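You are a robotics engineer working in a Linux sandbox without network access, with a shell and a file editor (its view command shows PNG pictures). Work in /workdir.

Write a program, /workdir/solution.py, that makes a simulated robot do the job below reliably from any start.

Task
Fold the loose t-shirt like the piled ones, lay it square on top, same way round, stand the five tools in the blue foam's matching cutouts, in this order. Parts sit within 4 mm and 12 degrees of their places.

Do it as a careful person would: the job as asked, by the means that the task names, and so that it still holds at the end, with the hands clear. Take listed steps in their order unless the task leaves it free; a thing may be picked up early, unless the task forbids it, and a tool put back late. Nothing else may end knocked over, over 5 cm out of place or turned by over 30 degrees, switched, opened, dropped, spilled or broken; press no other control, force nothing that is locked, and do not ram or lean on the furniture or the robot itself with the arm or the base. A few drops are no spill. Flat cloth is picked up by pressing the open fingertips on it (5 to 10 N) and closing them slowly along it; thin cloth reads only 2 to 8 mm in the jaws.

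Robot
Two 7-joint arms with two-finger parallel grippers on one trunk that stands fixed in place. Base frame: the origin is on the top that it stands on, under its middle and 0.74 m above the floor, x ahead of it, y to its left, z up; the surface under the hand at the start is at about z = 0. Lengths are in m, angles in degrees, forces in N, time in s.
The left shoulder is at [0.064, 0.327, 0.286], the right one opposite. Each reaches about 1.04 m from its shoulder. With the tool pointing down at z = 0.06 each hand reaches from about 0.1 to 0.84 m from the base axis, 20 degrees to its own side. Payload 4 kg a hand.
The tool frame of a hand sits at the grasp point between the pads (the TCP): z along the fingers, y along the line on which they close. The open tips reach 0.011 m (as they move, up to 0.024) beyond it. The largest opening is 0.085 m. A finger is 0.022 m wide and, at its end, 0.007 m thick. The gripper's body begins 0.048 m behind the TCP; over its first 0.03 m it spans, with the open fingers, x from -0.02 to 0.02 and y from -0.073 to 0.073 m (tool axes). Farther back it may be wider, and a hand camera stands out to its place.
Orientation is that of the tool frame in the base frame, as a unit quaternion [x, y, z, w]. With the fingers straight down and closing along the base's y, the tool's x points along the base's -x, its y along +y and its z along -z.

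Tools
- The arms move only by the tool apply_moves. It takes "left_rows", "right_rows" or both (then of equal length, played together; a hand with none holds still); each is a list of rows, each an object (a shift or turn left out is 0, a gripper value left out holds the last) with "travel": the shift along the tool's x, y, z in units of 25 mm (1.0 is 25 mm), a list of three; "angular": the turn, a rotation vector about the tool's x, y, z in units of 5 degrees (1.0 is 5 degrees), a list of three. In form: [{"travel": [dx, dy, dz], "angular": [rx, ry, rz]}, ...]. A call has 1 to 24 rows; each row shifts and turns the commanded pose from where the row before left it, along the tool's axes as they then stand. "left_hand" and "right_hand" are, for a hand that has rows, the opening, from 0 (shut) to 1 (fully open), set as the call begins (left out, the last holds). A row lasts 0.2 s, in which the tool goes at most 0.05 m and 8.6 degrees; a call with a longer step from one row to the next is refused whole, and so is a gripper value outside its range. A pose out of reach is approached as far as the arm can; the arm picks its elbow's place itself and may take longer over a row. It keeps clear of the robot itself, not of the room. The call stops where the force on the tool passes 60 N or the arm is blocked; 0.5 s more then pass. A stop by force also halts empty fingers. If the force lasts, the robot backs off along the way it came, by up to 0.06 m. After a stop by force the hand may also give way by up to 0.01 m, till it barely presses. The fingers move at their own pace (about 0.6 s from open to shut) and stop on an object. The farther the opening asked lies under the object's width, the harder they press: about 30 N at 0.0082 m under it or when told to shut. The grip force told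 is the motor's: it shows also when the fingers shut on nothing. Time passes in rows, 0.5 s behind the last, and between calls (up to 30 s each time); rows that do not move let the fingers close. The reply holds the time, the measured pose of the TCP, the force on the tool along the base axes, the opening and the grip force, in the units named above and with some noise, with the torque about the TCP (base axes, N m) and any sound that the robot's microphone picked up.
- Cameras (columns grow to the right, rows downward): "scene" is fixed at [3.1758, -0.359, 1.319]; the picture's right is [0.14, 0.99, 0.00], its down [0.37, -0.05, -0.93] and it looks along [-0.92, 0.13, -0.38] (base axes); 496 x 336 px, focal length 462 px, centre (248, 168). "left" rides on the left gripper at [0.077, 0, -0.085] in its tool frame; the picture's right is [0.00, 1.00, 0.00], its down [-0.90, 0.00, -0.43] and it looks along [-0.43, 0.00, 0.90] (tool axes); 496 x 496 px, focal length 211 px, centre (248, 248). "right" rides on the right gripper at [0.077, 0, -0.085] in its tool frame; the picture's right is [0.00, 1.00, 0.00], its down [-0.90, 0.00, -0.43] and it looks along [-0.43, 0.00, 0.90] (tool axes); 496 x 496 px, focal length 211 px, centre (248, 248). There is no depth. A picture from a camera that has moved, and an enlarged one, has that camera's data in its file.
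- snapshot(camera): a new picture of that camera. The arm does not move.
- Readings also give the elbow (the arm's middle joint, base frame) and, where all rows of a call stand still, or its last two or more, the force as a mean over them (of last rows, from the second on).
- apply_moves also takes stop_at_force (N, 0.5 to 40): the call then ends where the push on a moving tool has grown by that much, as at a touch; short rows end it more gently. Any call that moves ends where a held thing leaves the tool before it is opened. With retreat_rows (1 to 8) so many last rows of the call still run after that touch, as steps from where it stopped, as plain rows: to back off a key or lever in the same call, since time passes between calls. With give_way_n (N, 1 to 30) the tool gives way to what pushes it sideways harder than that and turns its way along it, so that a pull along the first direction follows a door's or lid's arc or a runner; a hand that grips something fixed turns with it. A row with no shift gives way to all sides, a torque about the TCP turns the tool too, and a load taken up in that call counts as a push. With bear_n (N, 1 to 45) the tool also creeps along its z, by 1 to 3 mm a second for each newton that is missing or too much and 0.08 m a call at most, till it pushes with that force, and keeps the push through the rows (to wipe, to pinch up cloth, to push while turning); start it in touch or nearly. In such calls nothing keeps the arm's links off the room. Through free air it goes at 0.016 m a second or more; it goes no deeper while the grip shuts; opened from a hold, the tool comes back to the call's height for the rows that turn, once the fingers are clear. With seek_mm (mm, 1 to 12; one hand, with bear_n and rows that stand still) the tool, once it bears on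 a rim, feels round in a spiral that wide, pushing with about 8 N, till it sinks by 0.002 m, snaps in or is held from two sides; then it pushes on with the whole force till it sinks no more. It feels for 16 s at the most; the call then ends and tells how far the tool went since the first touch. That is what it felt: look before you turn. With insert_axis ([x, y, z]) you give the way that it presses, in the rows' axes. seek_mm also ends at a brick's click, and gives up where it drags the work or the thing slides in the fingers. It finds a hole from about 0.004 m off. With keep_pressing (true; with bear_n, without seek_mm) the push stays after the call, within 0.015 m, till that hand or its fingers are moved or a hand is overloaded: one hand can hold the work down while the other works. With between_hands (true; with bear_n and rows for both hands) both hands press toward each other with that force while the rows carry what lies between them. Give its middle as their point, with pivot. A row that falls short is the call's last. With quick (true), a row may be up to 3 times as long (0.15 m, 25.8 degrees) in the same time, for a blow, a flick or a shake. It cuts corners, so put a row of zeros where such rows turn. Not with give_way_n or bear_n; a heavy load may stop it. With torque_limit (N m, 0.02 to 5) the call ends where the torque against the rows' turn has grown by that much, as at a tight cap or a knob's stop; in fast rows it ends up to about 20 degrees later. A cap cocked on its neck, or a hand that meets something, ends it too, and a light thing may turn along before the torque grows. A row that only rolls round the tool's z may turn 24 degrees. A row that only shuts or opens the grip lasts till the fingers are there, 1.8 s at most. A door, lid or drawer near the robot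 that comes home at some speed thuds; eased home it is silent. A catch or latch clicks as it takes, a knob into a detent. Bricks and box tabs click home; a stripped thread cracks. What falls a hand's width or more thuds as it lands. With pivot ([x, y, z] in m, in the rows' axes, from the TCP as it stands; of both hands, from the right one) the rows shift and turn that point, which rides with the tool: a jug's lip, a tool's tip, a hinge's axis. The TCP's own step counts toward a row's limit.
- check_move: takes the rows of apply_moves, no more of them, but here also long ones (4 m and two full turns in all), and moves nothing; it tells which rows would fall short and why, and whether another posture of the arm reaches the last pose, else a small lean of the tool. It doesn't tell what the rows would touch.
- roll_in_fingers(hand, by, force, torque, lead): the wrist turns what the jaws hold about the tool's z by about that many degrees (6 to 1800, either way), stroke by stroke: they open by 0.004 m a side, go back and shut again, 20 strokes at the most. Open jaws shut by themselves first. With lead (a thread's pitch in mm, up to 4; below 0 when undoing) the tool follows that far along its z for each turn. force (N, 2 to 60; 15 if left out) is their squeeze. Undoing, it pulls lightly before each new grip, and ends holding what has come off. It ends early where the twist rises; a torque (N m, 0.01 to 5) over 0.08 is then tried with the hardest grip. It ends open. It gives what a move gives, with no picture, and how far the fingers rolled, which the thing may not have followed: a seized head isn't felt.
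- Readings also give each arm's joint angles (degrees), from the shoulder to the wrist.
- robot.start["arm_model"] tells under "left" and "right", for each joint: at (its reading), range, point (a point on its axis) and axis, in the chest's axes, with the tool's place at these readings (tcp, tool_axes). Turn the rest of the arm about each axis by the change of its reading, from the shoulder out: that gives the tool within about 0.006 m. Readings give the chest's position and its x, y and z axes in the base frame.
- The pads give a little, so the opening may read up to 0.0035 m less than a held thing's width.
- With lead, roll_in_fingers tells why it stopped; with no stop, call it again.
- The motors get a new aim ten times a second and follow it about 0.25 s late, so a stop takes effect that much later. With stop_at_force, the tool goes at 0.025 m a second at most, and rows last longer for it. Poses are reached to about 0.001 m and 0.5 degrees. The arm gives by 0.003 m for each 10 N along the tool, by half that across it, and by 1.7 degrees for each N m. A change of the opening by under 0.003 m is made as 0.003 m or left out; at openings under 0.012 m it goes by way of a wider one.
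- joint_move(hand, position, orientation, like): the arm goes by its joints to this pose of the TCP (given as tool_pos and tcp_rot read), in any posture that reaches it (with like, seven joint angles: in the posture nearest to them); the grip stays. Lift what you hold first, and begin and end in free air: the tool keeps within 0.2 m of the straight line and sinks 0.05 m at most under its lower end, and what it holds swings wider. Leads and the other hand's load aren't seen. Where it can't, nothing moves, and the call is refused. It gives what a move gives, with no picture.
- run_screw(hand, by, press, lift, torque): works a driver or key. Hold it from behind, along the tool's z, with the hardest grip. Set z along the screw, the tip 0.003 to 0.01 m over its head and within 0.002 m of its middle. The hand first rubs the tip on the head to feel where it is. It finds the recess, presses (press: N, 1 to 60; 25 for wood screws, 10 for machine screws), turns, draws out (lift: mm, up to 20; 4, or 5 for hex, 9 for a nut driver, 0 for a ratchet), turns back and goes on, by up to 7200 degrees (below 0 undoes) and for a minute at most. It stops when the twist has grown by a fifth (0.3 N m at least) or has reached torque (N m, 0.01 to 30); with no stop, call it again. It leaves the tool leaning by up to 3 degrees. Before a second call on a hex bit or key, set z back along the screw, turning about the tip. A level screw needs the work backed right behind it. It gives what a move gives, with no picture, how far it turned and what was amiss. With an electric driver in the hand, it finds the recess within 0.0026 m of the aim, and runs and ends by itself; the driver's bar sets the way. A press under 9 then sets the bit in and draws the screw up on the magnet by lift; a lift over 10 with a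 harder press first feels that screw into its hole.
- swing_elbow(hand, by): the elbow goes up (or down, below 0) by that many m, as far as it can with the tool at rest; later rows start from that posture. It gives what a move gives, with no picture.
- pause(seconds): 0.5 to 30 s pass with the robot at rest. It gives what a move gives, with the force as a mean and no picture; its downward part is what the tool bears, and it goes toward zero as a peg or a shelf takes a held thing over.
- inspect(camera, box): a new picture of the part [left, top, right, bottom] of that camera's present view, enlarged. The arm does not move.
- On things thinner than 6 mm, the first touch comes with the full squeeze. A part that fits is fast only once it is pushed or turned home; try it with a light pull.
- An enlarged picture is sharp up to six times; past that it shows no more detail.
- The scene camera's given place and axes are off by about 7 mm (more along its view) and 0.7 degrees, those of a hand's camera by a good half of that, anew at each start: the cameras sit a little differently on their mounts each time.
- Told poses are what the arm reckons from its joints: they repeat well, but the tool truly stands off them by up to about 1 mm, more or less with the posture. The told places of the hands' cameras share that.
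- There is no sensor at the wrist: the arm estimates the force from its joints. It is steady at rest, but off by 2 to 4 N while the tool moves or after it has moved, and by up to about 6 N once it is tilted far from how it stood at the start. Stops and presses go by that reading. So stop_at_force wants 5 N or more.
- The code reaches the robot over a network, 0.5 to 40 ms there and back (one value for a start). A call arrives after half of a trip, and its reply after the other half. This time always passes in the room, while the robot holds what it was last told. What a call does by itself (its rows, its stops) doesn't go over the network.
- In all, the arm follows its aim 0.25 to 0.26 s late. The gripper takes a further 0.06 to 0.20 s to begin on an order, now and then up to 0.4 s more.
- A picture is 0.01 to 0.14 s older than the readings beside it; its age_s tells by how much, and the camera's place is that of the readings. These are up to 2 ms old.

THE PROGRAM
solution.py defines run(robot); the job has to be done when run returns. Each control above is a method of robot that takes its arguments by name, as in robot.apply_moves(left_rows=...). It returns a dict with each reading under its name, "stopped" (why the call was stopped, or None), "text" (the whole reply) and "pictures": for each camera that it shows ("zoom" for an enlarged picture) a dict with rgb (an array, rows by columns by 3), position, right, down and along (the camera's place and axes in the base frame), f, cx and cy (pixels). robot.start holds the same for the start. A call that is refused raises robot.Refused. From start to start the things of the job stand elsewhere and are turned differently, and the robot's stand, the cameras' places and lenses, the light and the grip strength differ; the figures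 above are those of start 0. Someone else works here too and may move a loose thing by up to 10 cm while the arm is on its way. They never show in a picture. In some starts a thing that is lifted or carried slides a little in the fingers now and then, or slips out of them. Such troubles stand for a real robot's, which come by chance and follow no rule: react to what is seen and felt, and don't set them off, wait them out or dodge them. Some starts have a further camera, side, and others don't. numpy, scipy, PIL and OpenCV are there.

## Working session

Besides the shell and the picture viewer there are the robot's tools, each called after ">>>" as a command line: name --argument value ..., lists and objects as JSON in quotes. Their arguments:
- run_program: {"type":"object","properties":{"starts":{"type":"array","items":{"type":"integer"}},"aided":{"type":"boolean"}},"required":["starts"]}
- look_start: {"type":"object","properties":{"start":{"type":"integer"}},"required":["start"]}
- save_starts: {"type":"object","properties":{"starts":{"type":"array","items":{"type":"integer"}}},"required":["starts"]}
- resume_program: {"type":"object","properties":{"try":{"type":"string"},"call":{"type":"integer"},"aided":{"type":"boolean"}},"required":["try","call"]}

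Start 0 reads:
t: 0.0
left_tool_pos: [0.3806, 0.257, 0.3529]
left_tcp_rot: [0.0, 1.0, 0.0, -0.001]
left_contact_force: [0.0, 0.0, 0.0]
left_ft_torque: [0.0, 0.0, 0.0]
left_finger_gap: 0.0853
left_gripper_force: 0.1
left_joint angles: [124.2, -32.8, 73.1, 97.1, 31.3, 93.0, 127.7]
left_elbow: [0.1939, 0.5093, 0.6431]
right_tool_pos: [0.4499, -0.0955, 0.3171]
right_tcp_rot: [0.0, 1.0, 0.0, 0.0]
right_contact_force: [0.0, 0.0, 0.0]
right_ft_torque: [0.0, 0.0, 0.0]
right_finger_gap: 0.0853
right_gripper_force: 0.1
right_joint angles: [14.8, 22.1, -24.3, 79.1, 9.0, 80.7, 141.0]
right_elbow: [0.212, -0.2959, 0.6771]
chest position: [0.0, -0.0001, 0.2858]
chest axes: [[1.0, 0.0, 0.0], [0.0, 1.0, 0.0], [0.0, 0.0, 1.0]]
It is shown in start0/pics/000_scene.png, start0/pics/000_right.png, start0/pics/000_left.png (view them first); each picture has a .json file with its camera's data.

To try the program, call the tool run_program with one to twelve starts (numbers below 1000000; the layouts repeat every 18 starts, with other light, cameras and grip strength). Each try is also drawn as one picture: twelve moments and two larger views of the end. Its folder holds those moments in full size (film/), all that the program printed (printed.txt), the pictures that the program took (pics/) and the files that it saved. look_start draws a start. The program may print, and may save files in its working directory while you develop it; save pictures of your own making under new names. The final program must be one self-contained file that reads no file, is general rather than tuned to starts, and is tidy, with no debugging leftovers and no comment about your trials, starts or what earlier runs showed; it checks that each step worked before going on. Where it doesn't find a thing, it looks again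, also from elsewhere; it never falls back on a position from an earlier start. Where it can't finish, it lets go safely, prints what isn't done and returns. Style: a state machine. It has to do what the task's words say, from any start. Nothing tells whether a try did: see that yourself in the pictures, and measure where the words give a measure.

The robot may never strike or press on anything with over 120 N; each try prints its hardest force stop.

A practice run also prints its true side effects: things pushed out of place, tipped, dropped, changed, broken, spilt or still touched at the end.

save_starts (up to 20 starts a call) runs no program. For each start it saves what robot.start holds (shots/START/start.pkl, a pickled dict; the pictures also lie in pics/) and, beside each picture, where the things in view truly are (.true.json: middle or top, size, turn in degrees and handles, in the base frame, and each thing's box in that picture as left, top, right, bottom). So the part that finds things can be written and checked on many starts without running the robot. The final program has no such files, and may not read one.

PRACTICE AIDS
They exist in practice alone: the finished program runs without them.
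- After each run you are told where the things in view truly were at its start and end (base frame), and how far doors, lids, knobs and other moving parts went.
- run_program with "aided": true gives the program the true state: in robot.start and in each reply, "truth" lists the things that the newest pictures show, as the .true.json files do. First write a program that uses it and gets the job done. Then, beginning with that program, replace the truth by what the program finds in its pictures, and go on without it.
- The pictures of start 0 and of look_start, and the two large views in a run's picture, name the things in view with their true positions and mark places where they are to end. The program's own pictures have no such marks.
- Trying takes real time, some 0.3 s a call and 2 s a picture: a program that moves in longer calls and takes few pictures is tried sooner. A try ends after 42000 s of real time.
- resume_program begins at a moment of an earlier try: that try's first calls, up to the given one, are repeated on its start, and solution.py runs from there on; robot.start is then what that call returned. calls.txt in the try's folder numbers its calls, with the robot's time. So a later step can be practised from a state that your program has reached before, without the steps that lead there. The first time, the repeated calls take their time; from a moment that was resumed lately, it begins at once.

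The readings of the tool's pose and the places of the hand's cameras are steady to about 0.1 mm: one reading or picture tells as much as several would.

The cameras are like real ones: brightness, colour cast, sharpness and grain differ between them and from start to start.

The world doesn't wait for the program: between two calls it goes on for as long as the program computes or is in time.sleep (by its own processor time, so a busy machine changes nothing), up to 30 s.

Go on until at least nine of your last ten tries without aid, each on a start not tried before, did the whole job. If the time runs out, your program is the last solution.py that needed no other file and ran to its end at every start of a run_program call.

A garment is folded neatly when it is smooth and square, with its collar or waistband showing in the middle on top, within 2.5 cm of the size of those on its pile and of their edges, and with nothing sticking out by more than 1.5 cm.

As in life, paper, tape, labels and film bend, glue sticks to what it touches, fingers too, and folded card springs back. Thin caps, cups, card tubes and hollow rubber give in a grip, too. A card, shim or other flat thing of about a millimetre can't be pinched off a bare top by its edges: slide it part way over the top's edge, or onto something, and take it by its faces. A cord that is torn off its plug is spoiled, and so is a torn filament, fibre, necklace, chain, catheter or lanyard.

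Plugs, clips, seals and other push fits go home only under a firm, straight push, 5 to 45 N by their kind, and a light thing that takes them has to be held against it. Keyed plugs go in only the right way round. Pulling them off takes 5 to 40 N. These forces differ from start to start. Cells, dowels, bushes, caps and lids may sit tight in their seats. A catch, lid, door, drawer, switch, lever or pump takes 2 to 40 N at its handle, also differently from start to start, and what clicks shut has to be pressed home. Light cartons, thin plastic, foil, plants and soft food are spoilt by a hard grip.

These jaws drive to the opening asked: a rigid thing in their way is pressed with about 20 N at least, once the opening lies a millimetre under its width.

```bash
cd /workdir; ls -laR . | head -50; cat start0/pics/*.json; nproc; free -g; python3 -V; pip list 2>/dev/null
```

```text
.:
total 16
drwxr-xr-x  4 agent agent 4096 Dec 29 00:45 .
drwxr-xr-x 22 root  root  4096 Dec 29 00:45 ..
drwxr-xr-x  2 agent agent 4096 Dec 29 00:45 pics
drwxr-xr-x  3 agent agent 4096 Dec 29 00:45 start0

./pics:
total 8
drwxr-xr-x 2 agent agent 4096 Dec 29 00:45 .
drwxr-xr-x 4 agent agent 4096 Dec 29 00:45 ..

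./start0:
total 12
drwxr-xr-x 3 agent agent 4096 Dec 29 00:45 .
drwxr-xr-x 4 agent agent 4096 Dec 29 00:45 ..
drwxr-xr-x 2 agent agent 4096 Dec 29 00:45 pics

./start0/pics:
total 956
drwxr-xr-x 2 agent agent   4096 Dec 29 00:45 .
drwxr-xr-x 3 agent agent   4096 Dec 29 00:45 ..
-rw-r--r-- 1 agent agent    194 Jan  1  1970 000_left.json
-rw-r--r-- 1 agent agent 353258 Jan  1  1970 000_left.png
-rw-r--r-- 1 agent agent    191 Jan  1  1970 000_right.json
-rw-r--r-- 1 agent agent 318196 Jan  1  1970 000_right.png
-rw-r--r-- 1 agent agent    196 Jan  1  1970 000_scene.json
-rw-r--r-- 1 agent agent 279436 Jan  1  1970 000_scene.png
{"position": [0.3036, 0.2559, 0.4379], "right": [0.0021, 1.0, 0.0008], "down": [0.9033, -0.0023, 0.429], "along": [0.429, -0.0002, -0.9033], "f": 210.6, "cx": 248.0, "cy": 248.0, "age_s": 0.037}{"position": [0.3718, -0.0956, 0.401], "right": [0.0015, 1.0, 0.0016], "down": [0.9029, -0.0021, 0.43], "along": [0.43, 0.0008, -0.9029], "f": 210.6, "cx": 248.0, "cy": 248.0, "age_s": 0.021}{"position": [3.1758, -0.359, 1.319], "right": [0.1445, 0.9895, 0.0], "down": [0.3723, -0.0544, -0.9265], "along": [-0.9168, 0.1339, -0.3762], "f": 461.6, "cx": 248.0, "cy": 168.0, "age_s": 0.064}2
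               total        used        free      shared  buff/cache   available
Mem:               3           0           3           0           0           3
Swap:              0           0           0
Python 3.13.15
```

View /workdir/start0/pics/000_scene.png

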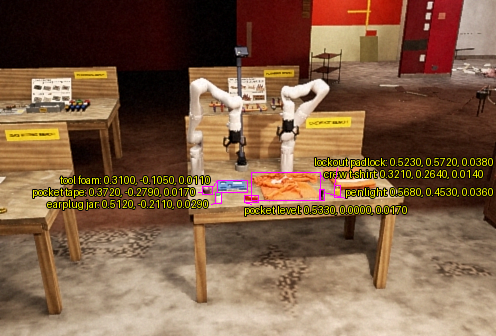

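View /workdir/start0/pics/000_right.png

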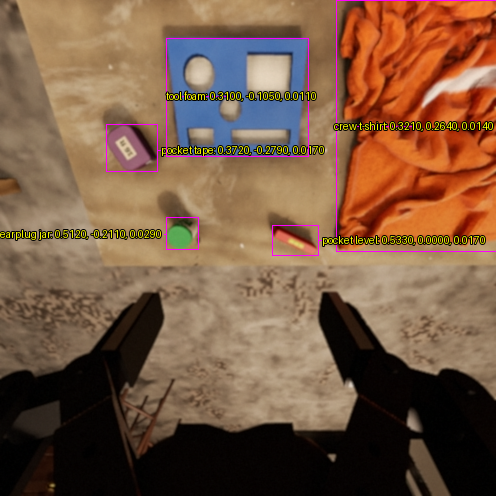

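View /workdir/start0/pics/000_left.png

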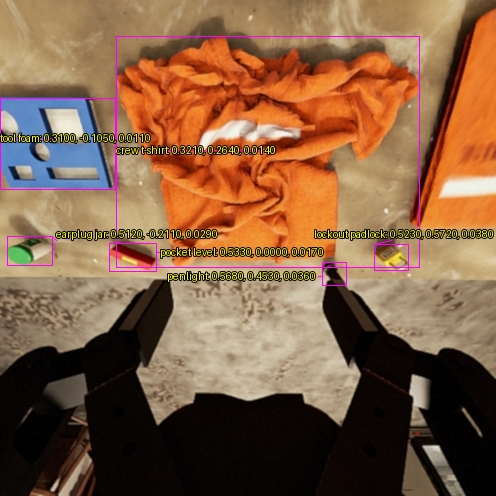

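>>> save_starts --starts '[0,1,2,3,4,5,6,7,8,9,10,11,12,13,14,15,16,17]'

```text
shots/0: start.pkl, pics/000_scene.true.json, pics/000_right.true.json, pics/000_left.true.json
shots/1: start.pkl, pics/000_scene.true.json, pics/000_right.true.json, pics/000_left.true.json, pics/000_side.true.json
shots/2: start.pkl, pics/000_scene.true.json, pics/000_right.true.json, pics/000_left.true.json
shots/3: start.pkl, pics/000_scene.true.json, pics/000_right.true.json, pics/000_left.true.json, pics/000_side.true.json
shots/4: start.pkl, pics/000_scene.true.json, pics/000_right.true.json, pics/000_left.true.json, pics/000_side.true.json
shots/5: start.pkl, pics/000_scene.true.json, pics/000_right.true.json, pics/000_left.true.json
shots/6: start.pkl, pics/000_scene.true.json, pics/000_right.true.json, pics/000_left.true.json
shots/7: start.pkl, pics/000_scene.true.json, pics/000_right.true.json, pics/000_left.true.json, pics/000_side.true.json
shots/8: start.pkl, pics/000_scene.true.json, pics/000_right.true.json, pics/000_left.true.json
shots/9: start.pkl, pics/000_scene.true.json, pics/000_right.true.json, pics/000_left.true.json
shots/10: start.pkl, pics/000_scene.true.json, pics/000_right.true.json, pics/000_left.true.json, pics/000_side.true.json
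shots/11: start.pkl, pics/000_scene.true.json, pics/000_right.true.json, pics/000_left.true.json
shots/12: start.pkl, pics/000_scene.true.json, pics/000_right.true.json, pics/000_left.true.json
shots/13: start.pkl, pics/000_scene.true.json, pics/000_right.true.json, pics/000_left.true.json, pics/000_side.true.json
shots/14: start.pkl, pics/000_scene.true.json, pics/000_right.true.json, pics/000_left.true.json
shots/15: start.pkl, pics/000_scene.true.json, pics/000_right.true.json, pics/000_left.true.json
shots/16: start.pkl, pics/000_scene.true.json, pics/000_right.true.json, pics/000_left.true.json
shots/17: start.pkl, pics/000_scene.true.json, pics/000_right.true.json, pics/000_left.true.json
```

>>> look_start --start 1

```text
t: 0.0
left_tool_pos: [0.2085, 0.6476, 0.3272]
left_tcp_rot: [0.0, 1.0, 0.001, 0.001]
left_contact_force: [0.0, 0.0, 0.0]
left_ft_torque: [0.0, 0.0, 0.0]
left_finger_gap: 0.0851
left_gripper_force: 0.1
left_joint angles: [-44.3, 5.6, 23.4, 97.2, -2.3, 77.6, -111.9]
left_elbow: [0.087, 0.3649, 0.704]
right_tool_pos: [0.4591, -0.021, 0.2454]
right_tcp_rot: [0.0, 1.0, 0.0, 0.0]
right_contact_force: [0.0, 0.0, 0.0]
right_ft_torque: [0.0, 0.0, 0.0]
right_finger_gap: 0.0851
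right_gripper_force: 0.0
right_joint angles: [31.5, 29.9, -10.0, 78.5, 5.2, 72.0, 138.2]
right_elbow: [0.2409, -0.2261, 0.651]
chest position: [0.0002, 0.0, 0.2857]
chest axes: [[1.0, 0.0, 0.0], [0.0, 1.0, 0.0], [0.0, 0.0, 1.0]]
pictures: runs/002_start1/pics/000_scene.png, runs/002_start1/pics/000_right.png, runs/002_start1/pics/000_left.png, runs/002_start1/pics/000_side.png
```

```bash
cd /workdir; ls -R shots/0 shots/1; for f in shots/0/pics/*.true.json; do echo $f; cat $f; echo; done; python3 -c "
import pickle
d=pickle.load(open('shots/0/start.pkl','rb'))
for k,v in d.items():
    if k!='pictures': print(k,':',v)
for k,v in d['pictures'].items(): print(k,{a:(b if a!='rgb' else b.shape) for a,b in v.items()})
"; python3 -c "
import numpy,scipy,PIL,cv2;print(numpy.__version__,scipy.__version__,PIL.__version__,cv2.__version__)"; python3 -c "import matplotlib" ; python3 -c "import mujoco"; which gcc cc g++ clang
```

```text
shots/0:
pics
start.pkl

shots/0/pics:
000_left.json
000_left.png
000_left.true.json
000_right.json
000_right.png
000_right.true.json
000_scene.json
000_scene.png
000_scene.true.json

shots/1:
pics
start.pkl

shots/1/pics:
000_left.json
000_left.png
000_left.true.json
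000_right.json
000_right.png
000_right.true.json
000_scene.json
000_scene.png
000_scene.true.json
000_side.json
000_side.png
000_side.true.json
shots/0/pics/000_left.true.json
{"time_s": 0.0, "things": [{"name": "crew t-shirt", "centre": [0.321, 0.264, 0.014], "corners": [[0.201, 0.527, 0.009], [0.205, 0.045, 0.006], [0.555, 0.094, 0.021], [0.534, 0.462, 0.002]], "top_z": 0.057, "own_corners": [[0.545, 0.089, 0.002], [0.534, 0.462, 0.002], [0.201, 0.527, 0.009], [0.228, 0.046, 0.002]], "lies_open": 0.43, "neck": [0.18, 0.267, 0.002], "box": [116, 36, 419, 267]}, {"name": "earplug jar", "centre": [0.512, -0.211, 0.029], "size": [0.044, 0.044, 0.057], "yaw": -73.0, "tilt": 0, "foot_top_z": [0.0, 0.057], "box": [7, 236, 52, 265]}, {"name": "pocket tape", "centre": [0.372, -0.279, 0.017], "size": [0.06, 0.05, 0.034], "yaw": -153.0, "tilt": 0, "foot_top_z": [0.0, 0.034]}, {"name": "pocket level", "centre": [0.533, 0.0, 0.017], "size": [0.09, 0.018, 0.034], "yaw": -116.0, "tilt": 0, "foot_top_z": [0.0, 0.034], "box": [109, 243, 156, 271]}, {"name": "lockout padlock", "centre": [0.523, 0.572, 0.038], "size": [0.038, 0.022, 0.076], "yaw": -47.0, "tilt": 0, "foot_top_z": [0.0, 0.076], "box": [374, 244, 408, 270]}, {"name": "penlight", "centre": [0.568, 0.453, 0.036], "size": [0.031, 0.031, 0.072], "yaw": -56.0, "tilt": 0, "foot_top_z": [0.0, 0.072], "box": [322, 262, 346, 285]}, {"name": "tool foam", "centre": [0.31, -0.105, 0.011], "size": [0.19, 0.144, 0.022], "yaw": 90.0, "tilt": 0, "foot_top_z": [0.0, 0.022], "box": [0, 98, 115, 189]}]}
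shots/0/pics/000_right.true.json
{"time_s": 0.0, "things": [{"name": "crew t-shirt", "centre": [0.321, 0.264, 0.014], "corners": [[0.201, 0.527, 0.009], [0.205, 0.045, 0.006], [0.555, 0.094, 0.021], [0.534, 0.462, 0.002]], "top_z": 0.057, "own_corners": [[0.545, 0.089, 0.002], [0.534, 0.462, 0.002], [0.201, 0.527, 0.009], [0.228, 0.046, 0.002]], "lies_open": 0.43, "neck": [0.18, 0.267, 0.002], "box": [336, 0, 496, 251]}, {"name": "earplug jar", "centre": [0.512, -0.211, 0.029], "size": [0.044, 0.044, 0.057], "yaw": -73.0, "tilt": 0, "foot_top_z": [0.0, 0.057], "box": [166, 217, 198, 249]}, {"name": "pocket tape", "centre": [0.372, -0.279, 0.017], "size": [0.06, 0.05, 0.034], "yaw": -153.0, "tilt": 0, "foot_top_z": [0.0, 0.034], "box": [106, 124, 157, 171]}, {"name": "pocket level", "centre": [0.533, 0.0, 0.017], "size": [0.09, 0.018, 0.034], "yaw": -116.0, "tilt": 0, "foot_top_z": [0.0, 0.034], "box": [272, 225, 318, 255]}, {"name": "lockout padlock", "centre": [0.523, 0.572, 0.038], "size": [0.038, 0.022, 0.076], "yaw": -47.0, "tilt": 0, "foot_top_z": [0.0, 0.076]}, {"name": "penlight", "centre": [0.568, 0.453, 0.036], "size": [0.031, 0.031, 0.072], "yaw": -56.0, "tilt": 0, "foot_top_z": [0.0, 0.072]}, {"name": "tool foam", "centre": [0.31, -0.105, 0.011], "size": [0.19, 0.144, 0.022], "yaw": 90.0, "tilt": 0, "foot_top_z": [0.0, 0.022], "box": [166, 38, 308, 156]}]}
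shots/0/pics/000_scene.true.json
{"time_s": 0.0, "things": [{"name": "crew t-shirt", "centre": [0.321, 0.264, 0.014], "corners": [[0.201, 0.527, 0.009], [0.205, 0.045, 0.006], [0.555, 0.094, 0.021], [0.534, 0.462, 0.002]], "top_z": 0.057, "own_corners": [[0.545, 0.089, 0.002], [0.534, 0.462, 0.002], [0.201, 0.527, 0.009], [0.228, 0.046, 0.002]], "lies_open": 0.43, "neck": [0.18, 0.267, 0.002], "box": [251, 172, 320, 200]}, {"name": "earplug jar", "centre": [0.512, -0.211, 0.029], "size": [0.044, 0.044, 0.057], "yaw": -73.0, "tilt": 0, "foot_top_z": [0.0, 0.057], "box": [215, 192, 221, 203]}, {"name": "pocket tape", "centre": [0.372, -0.279, 0.017], "size": [0.06, 0.05, 0.034], "yaw": -153.0, "tilt": 0, "foot_top_z": [0.0, 0.034], "box": [202, 186, 212, 194]}, {"name": "pocket level", "centre": [0.533, 0.0, 0.017], "size": [0.09, 0.018, 0.034], "yaw": -116.0, "tilt": 0, "foot_top_z": [0.0, 0.034], "box": [244, 195, 258, 202]}, {"name": "lockout padlock", "centre": [0.523, 0.572, 0.038], "size": [0.038, 0.022, 0.076], "yaw": -47.0, "tilt": 0, "foot_top_z": [0.0, 0.076], "box": [334, 185, 340, 197]}, {"name": "penlight", "centre": [0.568, 0.453, 0.036], "size": [0.031, 0.031, 0.072], "yaw": -56.0, "tilt": 0, "foot_top_z": [0.0, 0.072], "box": [319, 189, 324, 200]}, {"name": "tool foam", "centre": [0.31, -0.105, 0.011], "size": [0.19, 0.144, 0.022], "yaw": 90.0, "tilt": 0, "foot_top_z": [0.0, 0.022], "box": [217, 180, 247, 192]}]}
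stopped : None
text : t: 0.0
left_tool_pos: [0.3806, 0.257, 0.3529]
left_tcp_rot: [0.0, 1.0, 0.0, -0.001]
left_contact_force: [0.0, 0.0, 0.0]
left_ft_torque: [0.0, 0.0, 0.0]
left_finger_gap: 0.0853
left_gripper_force: 0.1
left_joint angles: [124.2, -32.8, 73.1, 97.1, 31.3, 93.0, 127.7]
left_elbow: [0.1939, 0.5093, 0.6431]
right_tool_pos: [0.4499, -0.0955, 0.3171]
right_tcp_rot: [0.0, 1.0, 0.0, 0.0]
right_contact_force: [0.0, 0.0, 0.0]
right_ft_torque: [0.0, 0.0, 0.0]
right_finger_gap: 0.0853
right_gripper_force: 0.1
right_joint angles: [14.8, 22.1, -24.3, 79.1, 9.0, 80.7, 141.0]
right_elbow: [0.212, -0.2959, 0.6771]
chest position: [0.0, -0.0001, 0.2858]
chest axes: [[1.0, 0.0, 0.0], [0.0, 1.0, 0.0], [0.0, 0.0, 1.0]]
t : 0.0
left_tool_pos : [0.3806, 0.257, 0.3529]
left_tcp_rot : [0.0, 1.0, 0.0, -0.001]
left_contact_force : [0.0, 0.0, 0.0]
left_ft_torque : [0.0, 0.0, 0.0]
left_finger_gap : 0.0853
left_gripper_force : 0.1
left_joint angles : [124.2, -32.8, 73.1, 97.1, 31.3, 93.0, 127.7]
left_elbow : [0.1939, 0.5093, 0.6431]
right_tool_pos : [0.4499, -0.0955, 0.3171]
right_tcp_rot : [0.0, 1.0, 0.0, 0.0]
right_contact_force : [0.0, 0.0, 0.0]
right_ft_torque : [0.0, 0.0, 0.0]
right_finger_gap : 0.0853
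right_gripper_force : 0.1
right_joint angles : [14.8, 22.1, -24.3, 79.1, 9.0, 80.7, 141.0]
right_elbow : [0.212, -0.2959, 0.6771]
chest position : [0.0, -0.0001, 0.2858]
chest axes : [[1.0, 0.0, 0.0], [0.0, 1.0, 0.0], [0.0, 0.0, 1.0]]
arm_model : {'left': {'at': [124.22, -32.84, 73.1, 97.13, 31.25, 93.01, 127.74], 'range': [[-175.0, 175.0], [-126.0, 126.0], [-175.0, 175.0], [2.0, 145.0], [-175.0, 175.0], [-117.0, 117.0], [-175.0, 175.0]], 'point': [[0.06, 0.33, -0.1283], [0.0644, 0.327, 0.0], [0.1339, 0.4177, 0.1768], [0.1936, 0.5089, 0.3569], [0.3165, 0.341, 0.371], [0.3811, 0.2572, 0.3765], [0.3808, 0.2571, 0.2091]], 'axis': [[0.0, 0.0, -1.0], [0.8269, -0.5623, 0.0], [0.305, 0.4484, 0.8402], [0.6924, 0.5013, -0.5189], [0.6109, -0.79, 0.0521], [0.7911, 0.6117, -0.0009], [-0.001, -0.0002, -1.0]], 'slides': [False, False, False, False, False, False, False], 'tcp': [0.3807, 0.2571, 0.067], 'tool_axes': [[-1.0, 0.0005, 0.001], [0.0005, 1.0, -0.0002], [-0.001, -0.0002, -1.0]]}, 'right': {'at': [14.8, 22.14, -24.29, 79.08, 9.03, 80.67, 141.05], 'range': [[-175.0, 175.0], [-126.0, 126.0], [-175.0, 175.0], [2.0, 145.0], [-175.0, 175.0], [-117.0, 117.0], [-175.0, 175.0]], 'point': [[0.06, -0.33, -0.1283], [0.0614, -0.3352, 0.0], [0.1397, -0.3211, 0.1949], [0.2125, -0.2959, 0.3908], [0.3686, -0.1616, 0.358], [0.4498, -0.0957, 0.3409], [0.4497, -0.0955, 0.1734]], 'axis': [[0.0, 0.0, 1.0], [-0.2554, 0.9668, 0.0], [-0.3644, -0.0962, -0.9263], [-0.6011, 0.784, 0.155], [-0.7674, -0.6204, 0.1619], [-0.6287, 0.7776, 0.0001], [-0.0001, -0.0002, 1.0]], 'slides': [False, False, False, False, False, False, False], 'tcp': [0.4497, -0.0955, 0.0314], 'tool_axes': [[-1.0, 0.0, -0.0001], [0.0, 1.0, 0.0002], [0.0001, 0.0002, -1.0]]}}
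scene {'position': array([ 3.1758, -0.359 ,  1.319 ]), 'right': array([0.1445, 0.9895, 0.    ]), 'down': array([ 0.3723, -0.0544, -0.9265]), 'along': array([-0.9168,  0.1339, -0.3762]), 'f': 461.6, 'cx': 248.0, 'cy': 168.0, 'age_s': 0.064, 'rgb': (336, 496, 3)}
right {'position': array([ 0.3718, -0.0956,  0.401 ]), 'right': array([0.0015, 1.    , 0.0016]), 'down': array([ 0.9029, -0.0021,  0.43  ]), 'along': array([ 4.300e-01,  8.000e-04, -9.029e-01]), 'f': 210.6, 'cx': 248.0, 'cy': 248.0, 'age_s': 0.021, 'rgb': (496, 496, 3)}
left {'position': array([0.3036, 0.2559, 0.4379]), 'right': array([2.1e-03, 1.0e+00, 8.0e-04]), 'down': array([ 0.9033, -0.0023,  0.429 ]), 'along': array([ 4.290e-01, -2.000e-04, -9.033e-01]), 'f': 210.6, 'cx': 248.0, 'cy': 248.0, 'age_s': 0.037, 'rgb': (496, 496, 3)}
2.3.5 1.16.1 12.3.0 4.12.0Traceback (most recent call last):
  File "<string>", line 1, in <module>
    import matplotlib
ModuleNotFoundError: No module named 'matplotlib'
which: no gcc in (/usr/local/sbin:/usr/local/bin:/usr/sbin:/usr/bin:/sbin:/bin)
which: no cc in (/usr/local/sbin:/usr/local/bin:/usr/sbin:/usr/bin:/sbin:/bin)
which: no g++ in (/usr/local/sbin:/usr/local/bin:/usr/sbin:/usr/bin:/sbin:/bin)
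which: no clang in (/usr/local/sbin:/usr/local/bin:/usr/sbin:/usr/bin:/sbin:/bin)
```

```bash
cd /workdir; mkdir -p dev v; cat > dev/mont.py <<'E'
import pickle, numpy as np, cv2, sys
def load(s): return pickle.load(open(f'/workdir/shots/{s}/start.pkl','rb'))
for g in range(3):
    rows=[]
    for s in range(g*6,g*6+6):
        d=load(s); P=d['pictures']
        a=P['right']['rgb'][:330]; b=P['left']['rgb'][:330]
        im=np.hstack([a,b]).copy()
        cv2.putText(im,str(s),(5,25),0,0.9,(255,255,0),2)
        rows.append(im)
    m=np.vstack([np.hstack(rows[i:i+2]) for i in range(0,6,2)])
    cv2.imwrite(f'/workdir/v/m{g}.png',m[...,::-1])
E
python3 dev/mont.py
python3 - <<'E'
import json,glob
for s in range(18):
    T={}
    for f in glob.glob(f'/workdir/shots/{s}/pics/*.true.json'):
        for t in json.load(open(f))['things']: T[t['name']]=t
    print('---',s)
    for n,t in T.items():
        if 'size' in t: print('  ',n,t['centre'],t['size'],t['yaw'],t['tilt'])
        else: print('  ',{k:v for k,v in t.items() if k!='box'})
E
```

```text
--- 0
   {'name': 'crew t-shirt', 'centre': [0.321, 0.264, 0.014], 'corners': [[0.201, 0.527, 0.009], [0.205, 0.045, 0.006], [0.555, 0.094, 0.021], [0.534, 0.462, 0.002]], 'top_z': 0.057, 'own_corners': [[0.545, 0.089, 0.002], [0.534, 0.462, 0.002], [0.201, 0.527, 0.009], [0.228, 0.046, 0.002]], 'lies_open': 0.43, 'neck': [0.18, 0.267, 0.002]}
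   earplug jar [0.512, -0.211, 0.029] [0.044, 0.044, 0.057] -73.0 0
   pocket tape [0.372, -0.279, 0.017] [0.06, 0.05, 0.034] -153.0 0
   pocket level [0.533, 0.0, 0.017] [0.09, 0.018, 0.034] -116.0 0
   lockout padlock [0.523, 0.572, 0.038] [0.038, 0.022, 0.076] -47.0 0
   penlight [0.568, 0.453, 0.036] [0.031, 0.031, 0.072] -56.0 0
   tool foam [0.31, -0.105, 0.011] [0.19, 0.144, 0.022] 90.0 0
--- 1
   {'name': 'crew t-shirt', 'centre': [0.29, 0.254, 0.014], 'corners': [[0.176, 0.519, 0.009], [0.168, 0.038, 0.006], [0.52, 0.072, 0.022], [0.508, 0.447, 0.002]], 'top_z': 0.057, 'own_corners': [[0.511, 0.074, 0.002], [0.508, 0.447, 0.002], [0.176, 0.519, 0.009], [0.19, 0.04, 0.002]], 'lies_open': 0.43, 'neck': [0.15, 0.26, 0.002]}
   earplug jar [0.517, 0.015, 0.029] [0.044, 0.044, 0.057] 106.0 0
   pocket tape [0.437, -0.173, 0.017] [0.06, 0.05, 0.034] -29.0 0
   pocket level [0.53, -0.127, 0.017] [0.09, 0.018, 0.034] 63.0 0
   lockout padlock [0.52, 0.694, 0.038] [0.038, 0.022, 0.076] 84.0 0
   penlight [0.449, 0.565, 0.036] [0.031, 0.031, 0.072] -87.0 0
   tool foam [0.31, -0.105, 0.011] [0.19, 0.144, 0.022] 90.0 0
   folded crew t-shirt [0.18, 0.757, 0.009] [0.286, 0.372, 0.02] 105.0 0
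--- 2
   {'name': 'crew t-shirt', 'centre': [0.338, 0.243, 0.014], 'corners': [[0.199, 0.496, 0.009], [0.239, 0.016, 0.006], [0.585, 0.085, 0.022], [0.536, 0.457, 0.002]], 'top_z': 0.057, 'own_corners': [[0.576, 0.086, 0.002], [0.536, 0.457, 0.002], [0.199, 0.496, 0.009], [0.261, 0.02, 0.002]], 'lies_open': 0.42, 'neck': [0.198, 0.236, 0.002]}
   earplug jar [0.432, 0.041, 0.029] [0.044, 0.044, 0.057] -61.0 0
   pocket tape [0.505, -0.123, 0.017] [0.06, 0.05, 0.034] -89.0 0
   pocket level [0.526, -0.241, 0.017] [0.09, 0.018, 0.034] 159.0 0
   lockout padlock [0.531, 0.742, 0.038] [0.038, 0.022, 0.076] 140.0 0
   penlight [0.559, 0.681, 0.036] [0.031, 0.031, 0.072] -115.0 0
   tool foam [0.31, -0.105, 0.011] [0.19, 0.144, 0.022] 90.0 0
--- 3
   {'name': 'crew t-shirt', 'centre': [0.305, 0.265, 0.014], 'corners': [[0.186, 0.528, 0.009], [0.188, 0.047, 0.006], [0.539, 0.089, 0.022], [0.519, 0.462, 0.002]], 'top_z': 0.057, 'own_corners': [[0.529, 0.09, 0.002], [0.519, 0.462, 0.002], [0.186, 0.528, 0.009], [0.21, 0.049, 0.002]], 'lies_open': 0.43, 'neck': [0.165, 0.269, 0.002]}
   earplug jar [0.505, -0.003, 0.029] [0.044, 0.044, 0.057] -124.0 0
   pocket tape [0.441, -0.139, 0.017] [0.06, 0.05, 0.034] -144.0 0
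   pocket level [0.491, -0.251, 0.017] [0.09, 0.018, 0.034] -78.0 0
   lockout padlock [0.526, 0.75, 0.038] [0.038, 0.022, 0.076] 37.0 0
   penlight [0.553, 0.56, 0.036] [0.031, 0.031, 0.072] -159.0 0
   tool foam [0.31, -0.105, 0.011] [0.19, 0.144, 0.022] 90.0 0
   folded crew t-shirt [0.248, 0.724, 0.009] [0.286, 0.372, 0.02] 94.0 0
--- 4
   {'name': 'crew t-shirt', 'centre': [0.334, 0.236, 0.014], 'corners': [[0.218, 0.501, 0.009], [0.214, 0.02, 0.006], [0.565, 0.057, 0.022], [0.55, 0.432, 0.002]], 'top_z': 0.057, 'own_corners': [[0.556, 0.059, 0.002], [0.55, 0.432, 0.002], [0.218, 0.501, 0.009], [0.237, 0.022, 0.002]], 'lies_open': 0.43, 'neck': [0.194, 0.242, 0.002]}
   earplug jar [0.51, -0.178, 0.029] [0.044, 0.044, 0.057] -92.0 0
   pocket tape [0.521, 0.01, 0.017] [0.06, 0.05, 0.034] 177.0 0
   pocket level [0.471, -0.103, 0.017] [0.09, 0.018, 0.034] 10.0 0
   lockout padlock [0.549, 0.55, 0.038] [0.038, 0.022, 0.076] -110.0 0
   penlight [0.516, 0.757, 0.036] [0.031, 0.031, 0.072] -87.0 0
   tool foam [0.31, -0.105, 0.011] [0.19, 0.144, 0.022] 90.0 0
   folded crew t-shirt [0.248, 0.741, 0.009] [0.286, 0.372, 0.02] 75.0 0
--- 5
   {'name': 'crew t-shirt', 'centre': [0.321, 0.264, 0.014], 'corners': [[0.201, 0.527, 0.009], [0.205, 0.045, 0.006], [0.555, 0.094, 0.021], [0.534, 0.462, 0.002]], 'top_z': 0.057, 'own_corners': [[0.545, 0.089, 0.002], [0.534, 0.462, 0.002], [0.201, 0.527, 0.009], [0.228, 0.046, 0.002]], 'lies_open': 0.43, 'neck': [0.18, 0.267, 0.002]}
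   earplug jar [0.509, 0.046, 0.029] [0.044, 0.044, 0.057] 165.0 0
   pocket tape [0.434, -0.096, 0.017] [0.06, 0.05, 0.034] 10.0 0
   pocket level [0.535, -0.142, 0.017] [0.09, 0.018, 0.034] -92.0 0
   lockout padlock [0.512, 0.694, 0.038] [0.038, 0.022, 0.076] 173.0 0
   penlight [0.485, 0.744, 0.036] [0.031, 0.031, 0.072] 33.0 0
   tool foam [0.31, -0.105, 0.011] [0.19, 0.144, 0.022] 90.0 0
   folded crew t-shirt [0.188, 0.752, 0.009] [0.286, 0.372, 0.02] 87.0 0
--- 6
   {'name': 'crew t-shirt', 'centre': [0.312, 0.27, 0.014], 'corners': [[0.197, 0.535, 0.009], [0.191, 0.054, 0.006], [0.542, 0.09, 0.022], [0.529, 0.464, 0.002]], 'top_z': 0.057, 'own_corners': [[0.533, 0.091, 0.002], [0.529, 0.464, 0.002], [0.197, 0.535, 0.009], [0.213, 0.056, 0.002]], 'lies_open': 0.43, 'neck': [0.171, 0.276, 0.002]}
   earplug jar [0.503, 0.014, 0.029] [0.044, 0.044, 0.057] 85.0 0
   pocket tape [0.472, -0.236, 0.017] [0.06, 0.05, 0.034] -17.0 0
   pocket level [0.507, -0.106, 0.017] [0.09, 0.018, 0.034] -113.0 0
   lockout padlock [0.527, 0.767, 0.038] [0.038, 0.022, 0.076] 115.0 0
   penlight [0.503, 0.633, 0.036] [0.031, 0.031, 0.072] 178.0 0
   tool foam [0.31, -0.105, 0.011] [0.19, 0.144, 0.022] 90.0 0
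   folded crew t-shirt [0.25, 0.766, 0.009] [0.286, 0.372, 0.02] 82.0 0
--- 7
   {'name': 'crew t-shirt', 'centre': [0.296, 0.257, 0.014], 'corners': [[0.17, 0.517, 0.009], [0.185, 0.036, 0.006], [0.534, 0.087, 0.022], [0.504, 0.461, 0.002]], 'top_z': 0.057, 'own_corners': [[0.525, 0.089, 0.002], [0.504, 0.461, 0.002], [0.17, 0.517, 0.009], [0.207, 0.039, 0.002]], 'lies_open': 0.42, 'neck': [0.155, 0.257, 0.002]}
   earplug jar [0.428, -0.117, 0.029] [0.044, 0.044, 0.057] 90.0 0
   pocket tape [0.445, -0.213, 0.017] [0.06, 0.05, 0.034] 85.0 0
   pocket level [0.538, -0.21, 0.017] [0.09, 0.018, 0.034] 75.0 0
   lockout padlock [0.491, 0.652, 0.038] [0.038, 0.022, 0.076] -177.0 0
   penlight [0.526, 0.58, 0.036] [0.031, 0.031, 0.072] -131.0 0
   tool foam [0.31, -0.105, 0.011] [0.19, 0.144, 0.022] 90.0 0
--- 8
   {'name': 'crew t-shirt', 'centre': [0.297, 0.247, 0.014], 'corners': [[0.175, 0.509, 0.009], [0.183, 0.028, 0.006], [0.533, 0.075, 0.022], [0.509, 0.447, 0.002]], 'top_z': 0.057, 'own_corners': [[0.524, 0.075, 0.002], [0.509, 0.447, 0.002], [0.175, 0.509, 0.009], [0.205, 0.03, 0.002]], 'lies_open': 0.42, 'neck': [0.157, 0.249, 0.002]}
   earplug jar [0.502, -0.027, 0.029] [0.044, 0.044, 0.057] 12.0 0
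   pocket tape [0.494, -0.192, 0.017] [0.06, 0.05, 0.034] 167.0 0
   pocket level [0.502, 0.041, 0.017] [0.09, 0.018, 0.034] -17.0 0
   lockout padlock [0.536, 0.744, 0.038] [0.038, 0.022, 0.076] 67.0 0
   penlight [0.535, 0.644, 0.036] [0.031, 0.031, 0.072] 132.0 0
   tool foam [0.31, -0.105, 0.011] [0.19, 0.144, 0.022] 90.0 0
--- 9
   {'name': 'crew t-shirt', 'centre': [0.355, 0.238, 0.014], 'corners': [[0.23, 0.498, 0.009], [0.242, 0.017, 0.006], [0.592, 0.068, 0.022], [0.564, 0.44, 0.002]], 'top_z': 0.057, 'own_corners': [[0.583, 0.068, 0.002], [0.564, 0.44, 0.002], [0.23, 0.498, 0.009], [0.264, 0.02, 0.002]], 'lies_open': 0.43, 'neck': [0.214, 0.239, 0.002]}
   earplug jar [0.466, -0.135, 0.029] [0.044, 0.044, 0.057] -81.0 0
   pocket tape [0.436, 0.02, 0.017] [0.06, 0.05, 0.034] 53.0 0
   pocket level [0.556, -0.048, 0.017] [0.09, 0.018, 0.034] 32.0 0
   lockout padlock [0.437, 0.489, 0.038] [0.038, 0.022, 0.076] -10.0 0
   penlight [0.566, 0.612, 0.036] [0.031, 0.031, 0.072] -45.0 0
   tool foam [0.31, -0.105, 0.011] [0.19, 0.144, 0.022] 90.0 0
--- 10
   {'name': 'crew t-shirt', 'centre': [0.321, 0.264, 0.014], 'corners': [[0.201, 0.527, 0.009], [0.205, 0.045, 0.006], [0.555, 0.094, 0.021], [0.534, 0.462, 0.002]], 'top_z': 0.057, 'own_corners': [[0.545, 0.089, 0.002], [0.534, 0.462, 0.002], [0.201, 0.527, 0.009], [0.228, 0.047, 0.002]], 'lies_open': 0.43, 'neck': [0.18, 0.267, 0.002]}
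   earplug jar [0.517, -0.093, 0.029] [0.044, 0.044, 0.057] 143.0 0
   pocket tape [0.397, -0.273, 0.017] [0.06, 0.05, 0.034] 151.0 0
   pocket level [0.489, 0.001, 0.017] [0.09, 0.018, 0.034] -153.0 0
   lockout padlock [0.515, 0.567, 0.038] [0.038, 0.022, 0.076] -92.0 0
   penlight [0.533, 0.641, 0.036] [0.031, 0.031, 0.072] -175.0 0
   tool foam [0.31, -0.105, 0.011] [0.19, 0.144, 0.022] 90.0 0
   folded crew t-shirt [0.248, 0.728, 0.009] [0.286, 0.372, 0.02] 92.0 0
--- 11
   {'name': 'crew t-shirt', 'centre': [0.332, 0.271, 0.014], 'corners': [[0.215, 0.536, 0.009], [0.212, 0.054, 0.006], [0.563, 0.094, 0.022], [0.548, 0.467, 0.002]], 'top_z': 0.057, 'own_corners': [[0.554, 0.094, 0.002], [0.548, 0.467, 0.002], [0.215, 0.536, 0.009], [0.235, 0.057, 0.002]], 'lies_open': 0.42, 'neck': [0.191, 0.277, 0.002]}
   earplug jar [0.452, 0.014, 0.029] [0.044, 0.044, 0.057] 139.0 0
   pocket tape [0.448, -0.255, 0.017] [0.06, 0.05, 0.034] 42.0 0
   pocket level [0.506, -0.135, 0.017] [0.09, 0.018, 0.034] -53.0 0
   lockout padlock [0.549, 0.599, 0.038] [0.038, 0.022, 0.076] 113.0 0
   penlight [0.548, 0.783, 0.036] [0.031, 0.031, 0.072] 36.0 0
   tool foam [0.31, -0.105, 0.011] [0.19, 0.144, 0.022] 90.0 0
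   folded crew t-shirt [0.301, 0.759, 0.029] [0.286, 0.372, 0.02] 96.0 0
--- 12
   {'name': 'crew t-shirt', 'centre': [0.321, 0.264, 0.014], 'corners': [[0.201, 0.527, 0.009], [0.205, 0.045, 0.006], [0.555, 0.094, 0.021], [0.534, 0.462, 0.002]], 'top_z': 0.057, 'own_corners': [[0.545, 0.089, 0.002], [0.534, 0.462, 0.002], [0.201, 0.527, 0.009], [0.228, 0.046, 0.002]], 'lies_open': 0.43, 'neck': [0.18, 0.267, 0.002]}
   earplug jar [0.525, -0.104, 0.029] [0.044, 0.044, 0.057] -5.0 0
   pocket tape [0.464, -0.256, 0.017] [0.06, 0.05, 0.034] -128.0 0
   pocket level [0.519, -0.001, 0.017] [0.09, 0.018, 0.034] 126.0 0
   lockout padlock [0.538, 0.781, 0.038] [0.038, 0.022, 0.076] -79.0 0
   penlight [0.541, 0.595, 0.036] [0.031, 0.031, 0.072] -167.0 0
   tool foam [0.31, -0.105, 0.011] [0.19, 0.144, 0.022] 90.0 0
   folded crew t-shirt [0.237, 0.742, 0.029] [0.286, 0.372, 0.02] 95.0 0
--- 13
   {'name': 'crew t-shirt', 'centre': [0.321, 0.264, 0.014], 'corners': [[0.201, 0.527, 0.009], [0.205, 0.045, 0.006], [0.555, 0.094, 0.021], [0.534, 0.462, 0.002]], 'top_z': 0.057, 'own_corners': [[0.545, 0.089, 0.002], [0.534, 0.462, 0.002], [0.201, 0.527, 0.009], [0.228, 0.047, 0.002]], 'lies_open': 0.43, 'neck': [0.18, 0.267, 0.002]}
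   earplug jar [0.526, -0.016, 0.029] [0.044, 0.044, 0.057] -36.0 0
   pocket tape [0.434, -0.145, 0.017] [0.06, 0.05, 0.034] -72.0 0
   pocket level [0.463, -0.017, 0.017] [0.09, 0.018, 0.034] 82.0 0
   lockout padlock [0.478, 0.505, 0.038] [0.038, 0.022, 0.076] 67.0 0
   penlight [0.552, 0.534, 0.036] [0.031, 0.031, 0.072] 32.0 0
   tool foam [0.31, -0.105, 0.011] [0.19, 0.144, 0.022] 90.0 0
--- 14
   {'name': 'crew t-shirt', 'centre': [0.346, 0.255, 0.014], 'corners': [[0.216, 0.513, 0.009], [0.238, 0.032, 0.006], [0.587, 0.09, 0.022], [0.552, 0.461, 0.002]], 'top_z': 0.057, 'own_corners': [[0.578, 0.09, 0.002], [0.552, 0.461, 0.002], [0.216, 0.513, 0.009], [0.261, 0.035, 0.002]], 'lies_open': 0.43, 'neck': [0.206, 0.253, 0.002]}
   earplug jar [0.443, -0.061, 0.029] [0.044, 0.044, 0.057] -67.0 0
   pocket tape [0.507, -0.203, 0.017] [0.06, 0.05, 0.034] 142.0 0
   pocket level [0.33, -0.29, 0.017] [0.09, 0.018, 0.034] 54.0 0
   lockout padlock [0.547, 0.753, 0.038] [0.038, 0.022, 0.076] -163.0 0
   penlight [0.574, 0.635, 0.036] [0.031, 0.031, 0.072] 110.0 0
   tool foam [0.31, -0.105, 0.011] [0.19, 0.144, 0.022] 90.0 0
   folded crew t-shirt [0.271, 0.765, 0.009] [0.286, 0.372, 0.02] 98.0 0
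--- 15
   {'name': 'crew t-shirt', 'centre': [0.321, 0.264, 0.014], 'corners': [[0.201, 0.527, 0.009], [0.205, 0.045, 0.006], [0.555, 0.094, 0.021], [0.534, 0.462, 0.002]], 'top_z': 0.057, 'own_corners': [[0.545, 0.089, 0.002], [0.534, 0.462, 0.002], [0.201, 0.527, 0.009], [0.228, 0.046, 0.002]], 'lies_open': 0.43, 'neck': [0.18, 0.267, 0.002]}
   earplug jar [0.478, 0.037, 0.029] [0.044, 0.044, 0.057] 25.0 0
   pocket tape [0.433, -0.186, 0.017] [0.06, 0.05, 0.034] 179.0 0
   pocket level [0.511, -0.125, 0.017] [0.09, 0.018, 0.034] 100.0 0
   lockout padlock [0.56, 0.813, 0.038] [0.038, 0.022, 0.076] -114.0 0
   penlight [0.461, 0.478, 0.036] [0.031, 0.031, 0.072] 6.0 0
   tool foam [0.31, -0.105, 0.011] [0.19, 0.144, 0.022] 90.0 0
--- 16
   {'name': 'crew t-shirt', 'centre': [0.351, 0.252, 0.014], 'corners': [[0.218, 0.509, 0.009], [0.245, 0.028, 0.006], [0.594, 0.088, 0.022], [0.554, 0.461, 0.002]], 'top_z': 0.057, 'own_corners': [[0.584, 0.09, 0.002], [0.554, 0.461, 0.002], [0.218, 0.509, 0.009], [0.267, 0.032, 0.002]], 'lies_open': 0.43, 'neck': [0.21, 0.248, 0.002]}
   earplug jar [0.455, -0.073, 0.029] [0.044, 0.044, 0.057] 69.0 0
   pocket tape [0.448, -0.221, 0.017] [0.06, 0.05, 0.034] -55.0 0
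   pocket level [0.543, -0.119, 0.017] [0.09, 0.018, 0.034] -142.0 0
   lockout padlock [0.528, 0.726, 0.038] [0.038, 0.022, 0.076] -74.0 0
   penlight [0.546, 0.612, 0.036] [0.031, 0.031, 0.072] -75.0 0
   tool foam [0.31, -0.105, 0.011] [0.19, 0.144, 0.022] 90.0 0
   folded crew t-shirt [0.278, 0.718, 0.009] [0.286, 0.372, 0.02] 88.0 0
--- 17
   {'name': 'crew t-shirt', 'centre': [0.321, 0.264, 0.014], 'corners': [[0.201, 0.527, 0.009], [0.205, 0.045, 0.006], [0.555, 0.094, 0.021], [0.534, 0.462, 0.002]], 'top_z': 0.057, 'own_corners': [[0.545, 0.089, 0.002], [0.534, 0.462, 0.002], [0.201, 0.527, 0.009], [0.228, 0.047, 0.002]], 'lies_open': 0.43, 'neck': [0.18, 0.267, 0.002]}
   earplug jar [0.468, 0.031, 0.029] [0.044, 0.044, 0.057] -89.0 0
   pocket tape [0.461, -0.163, 0.017] [0.06, 0.05, 0.034] -81.0 0
   pocket level [0.544, -0.154, 0.017] [0.09, 0.018, 0.034] 110.0 0
   lockout padlock [0.463, 0.497, 0.038] [0.038, 0.022, 0.076] 55.0 0
   penlight [0.547, 0.591, 0.036] [0.031, 0.031, 0.072] 157.0 0
   tool foam [0.31, -0.105, 0.011] [0.19, 0.144, 0.022] 90.0 0
   folded crew t-shirt [0.231, 0.742, 0.009] [0.286, 0.372, 0.02] 88.0 0
```

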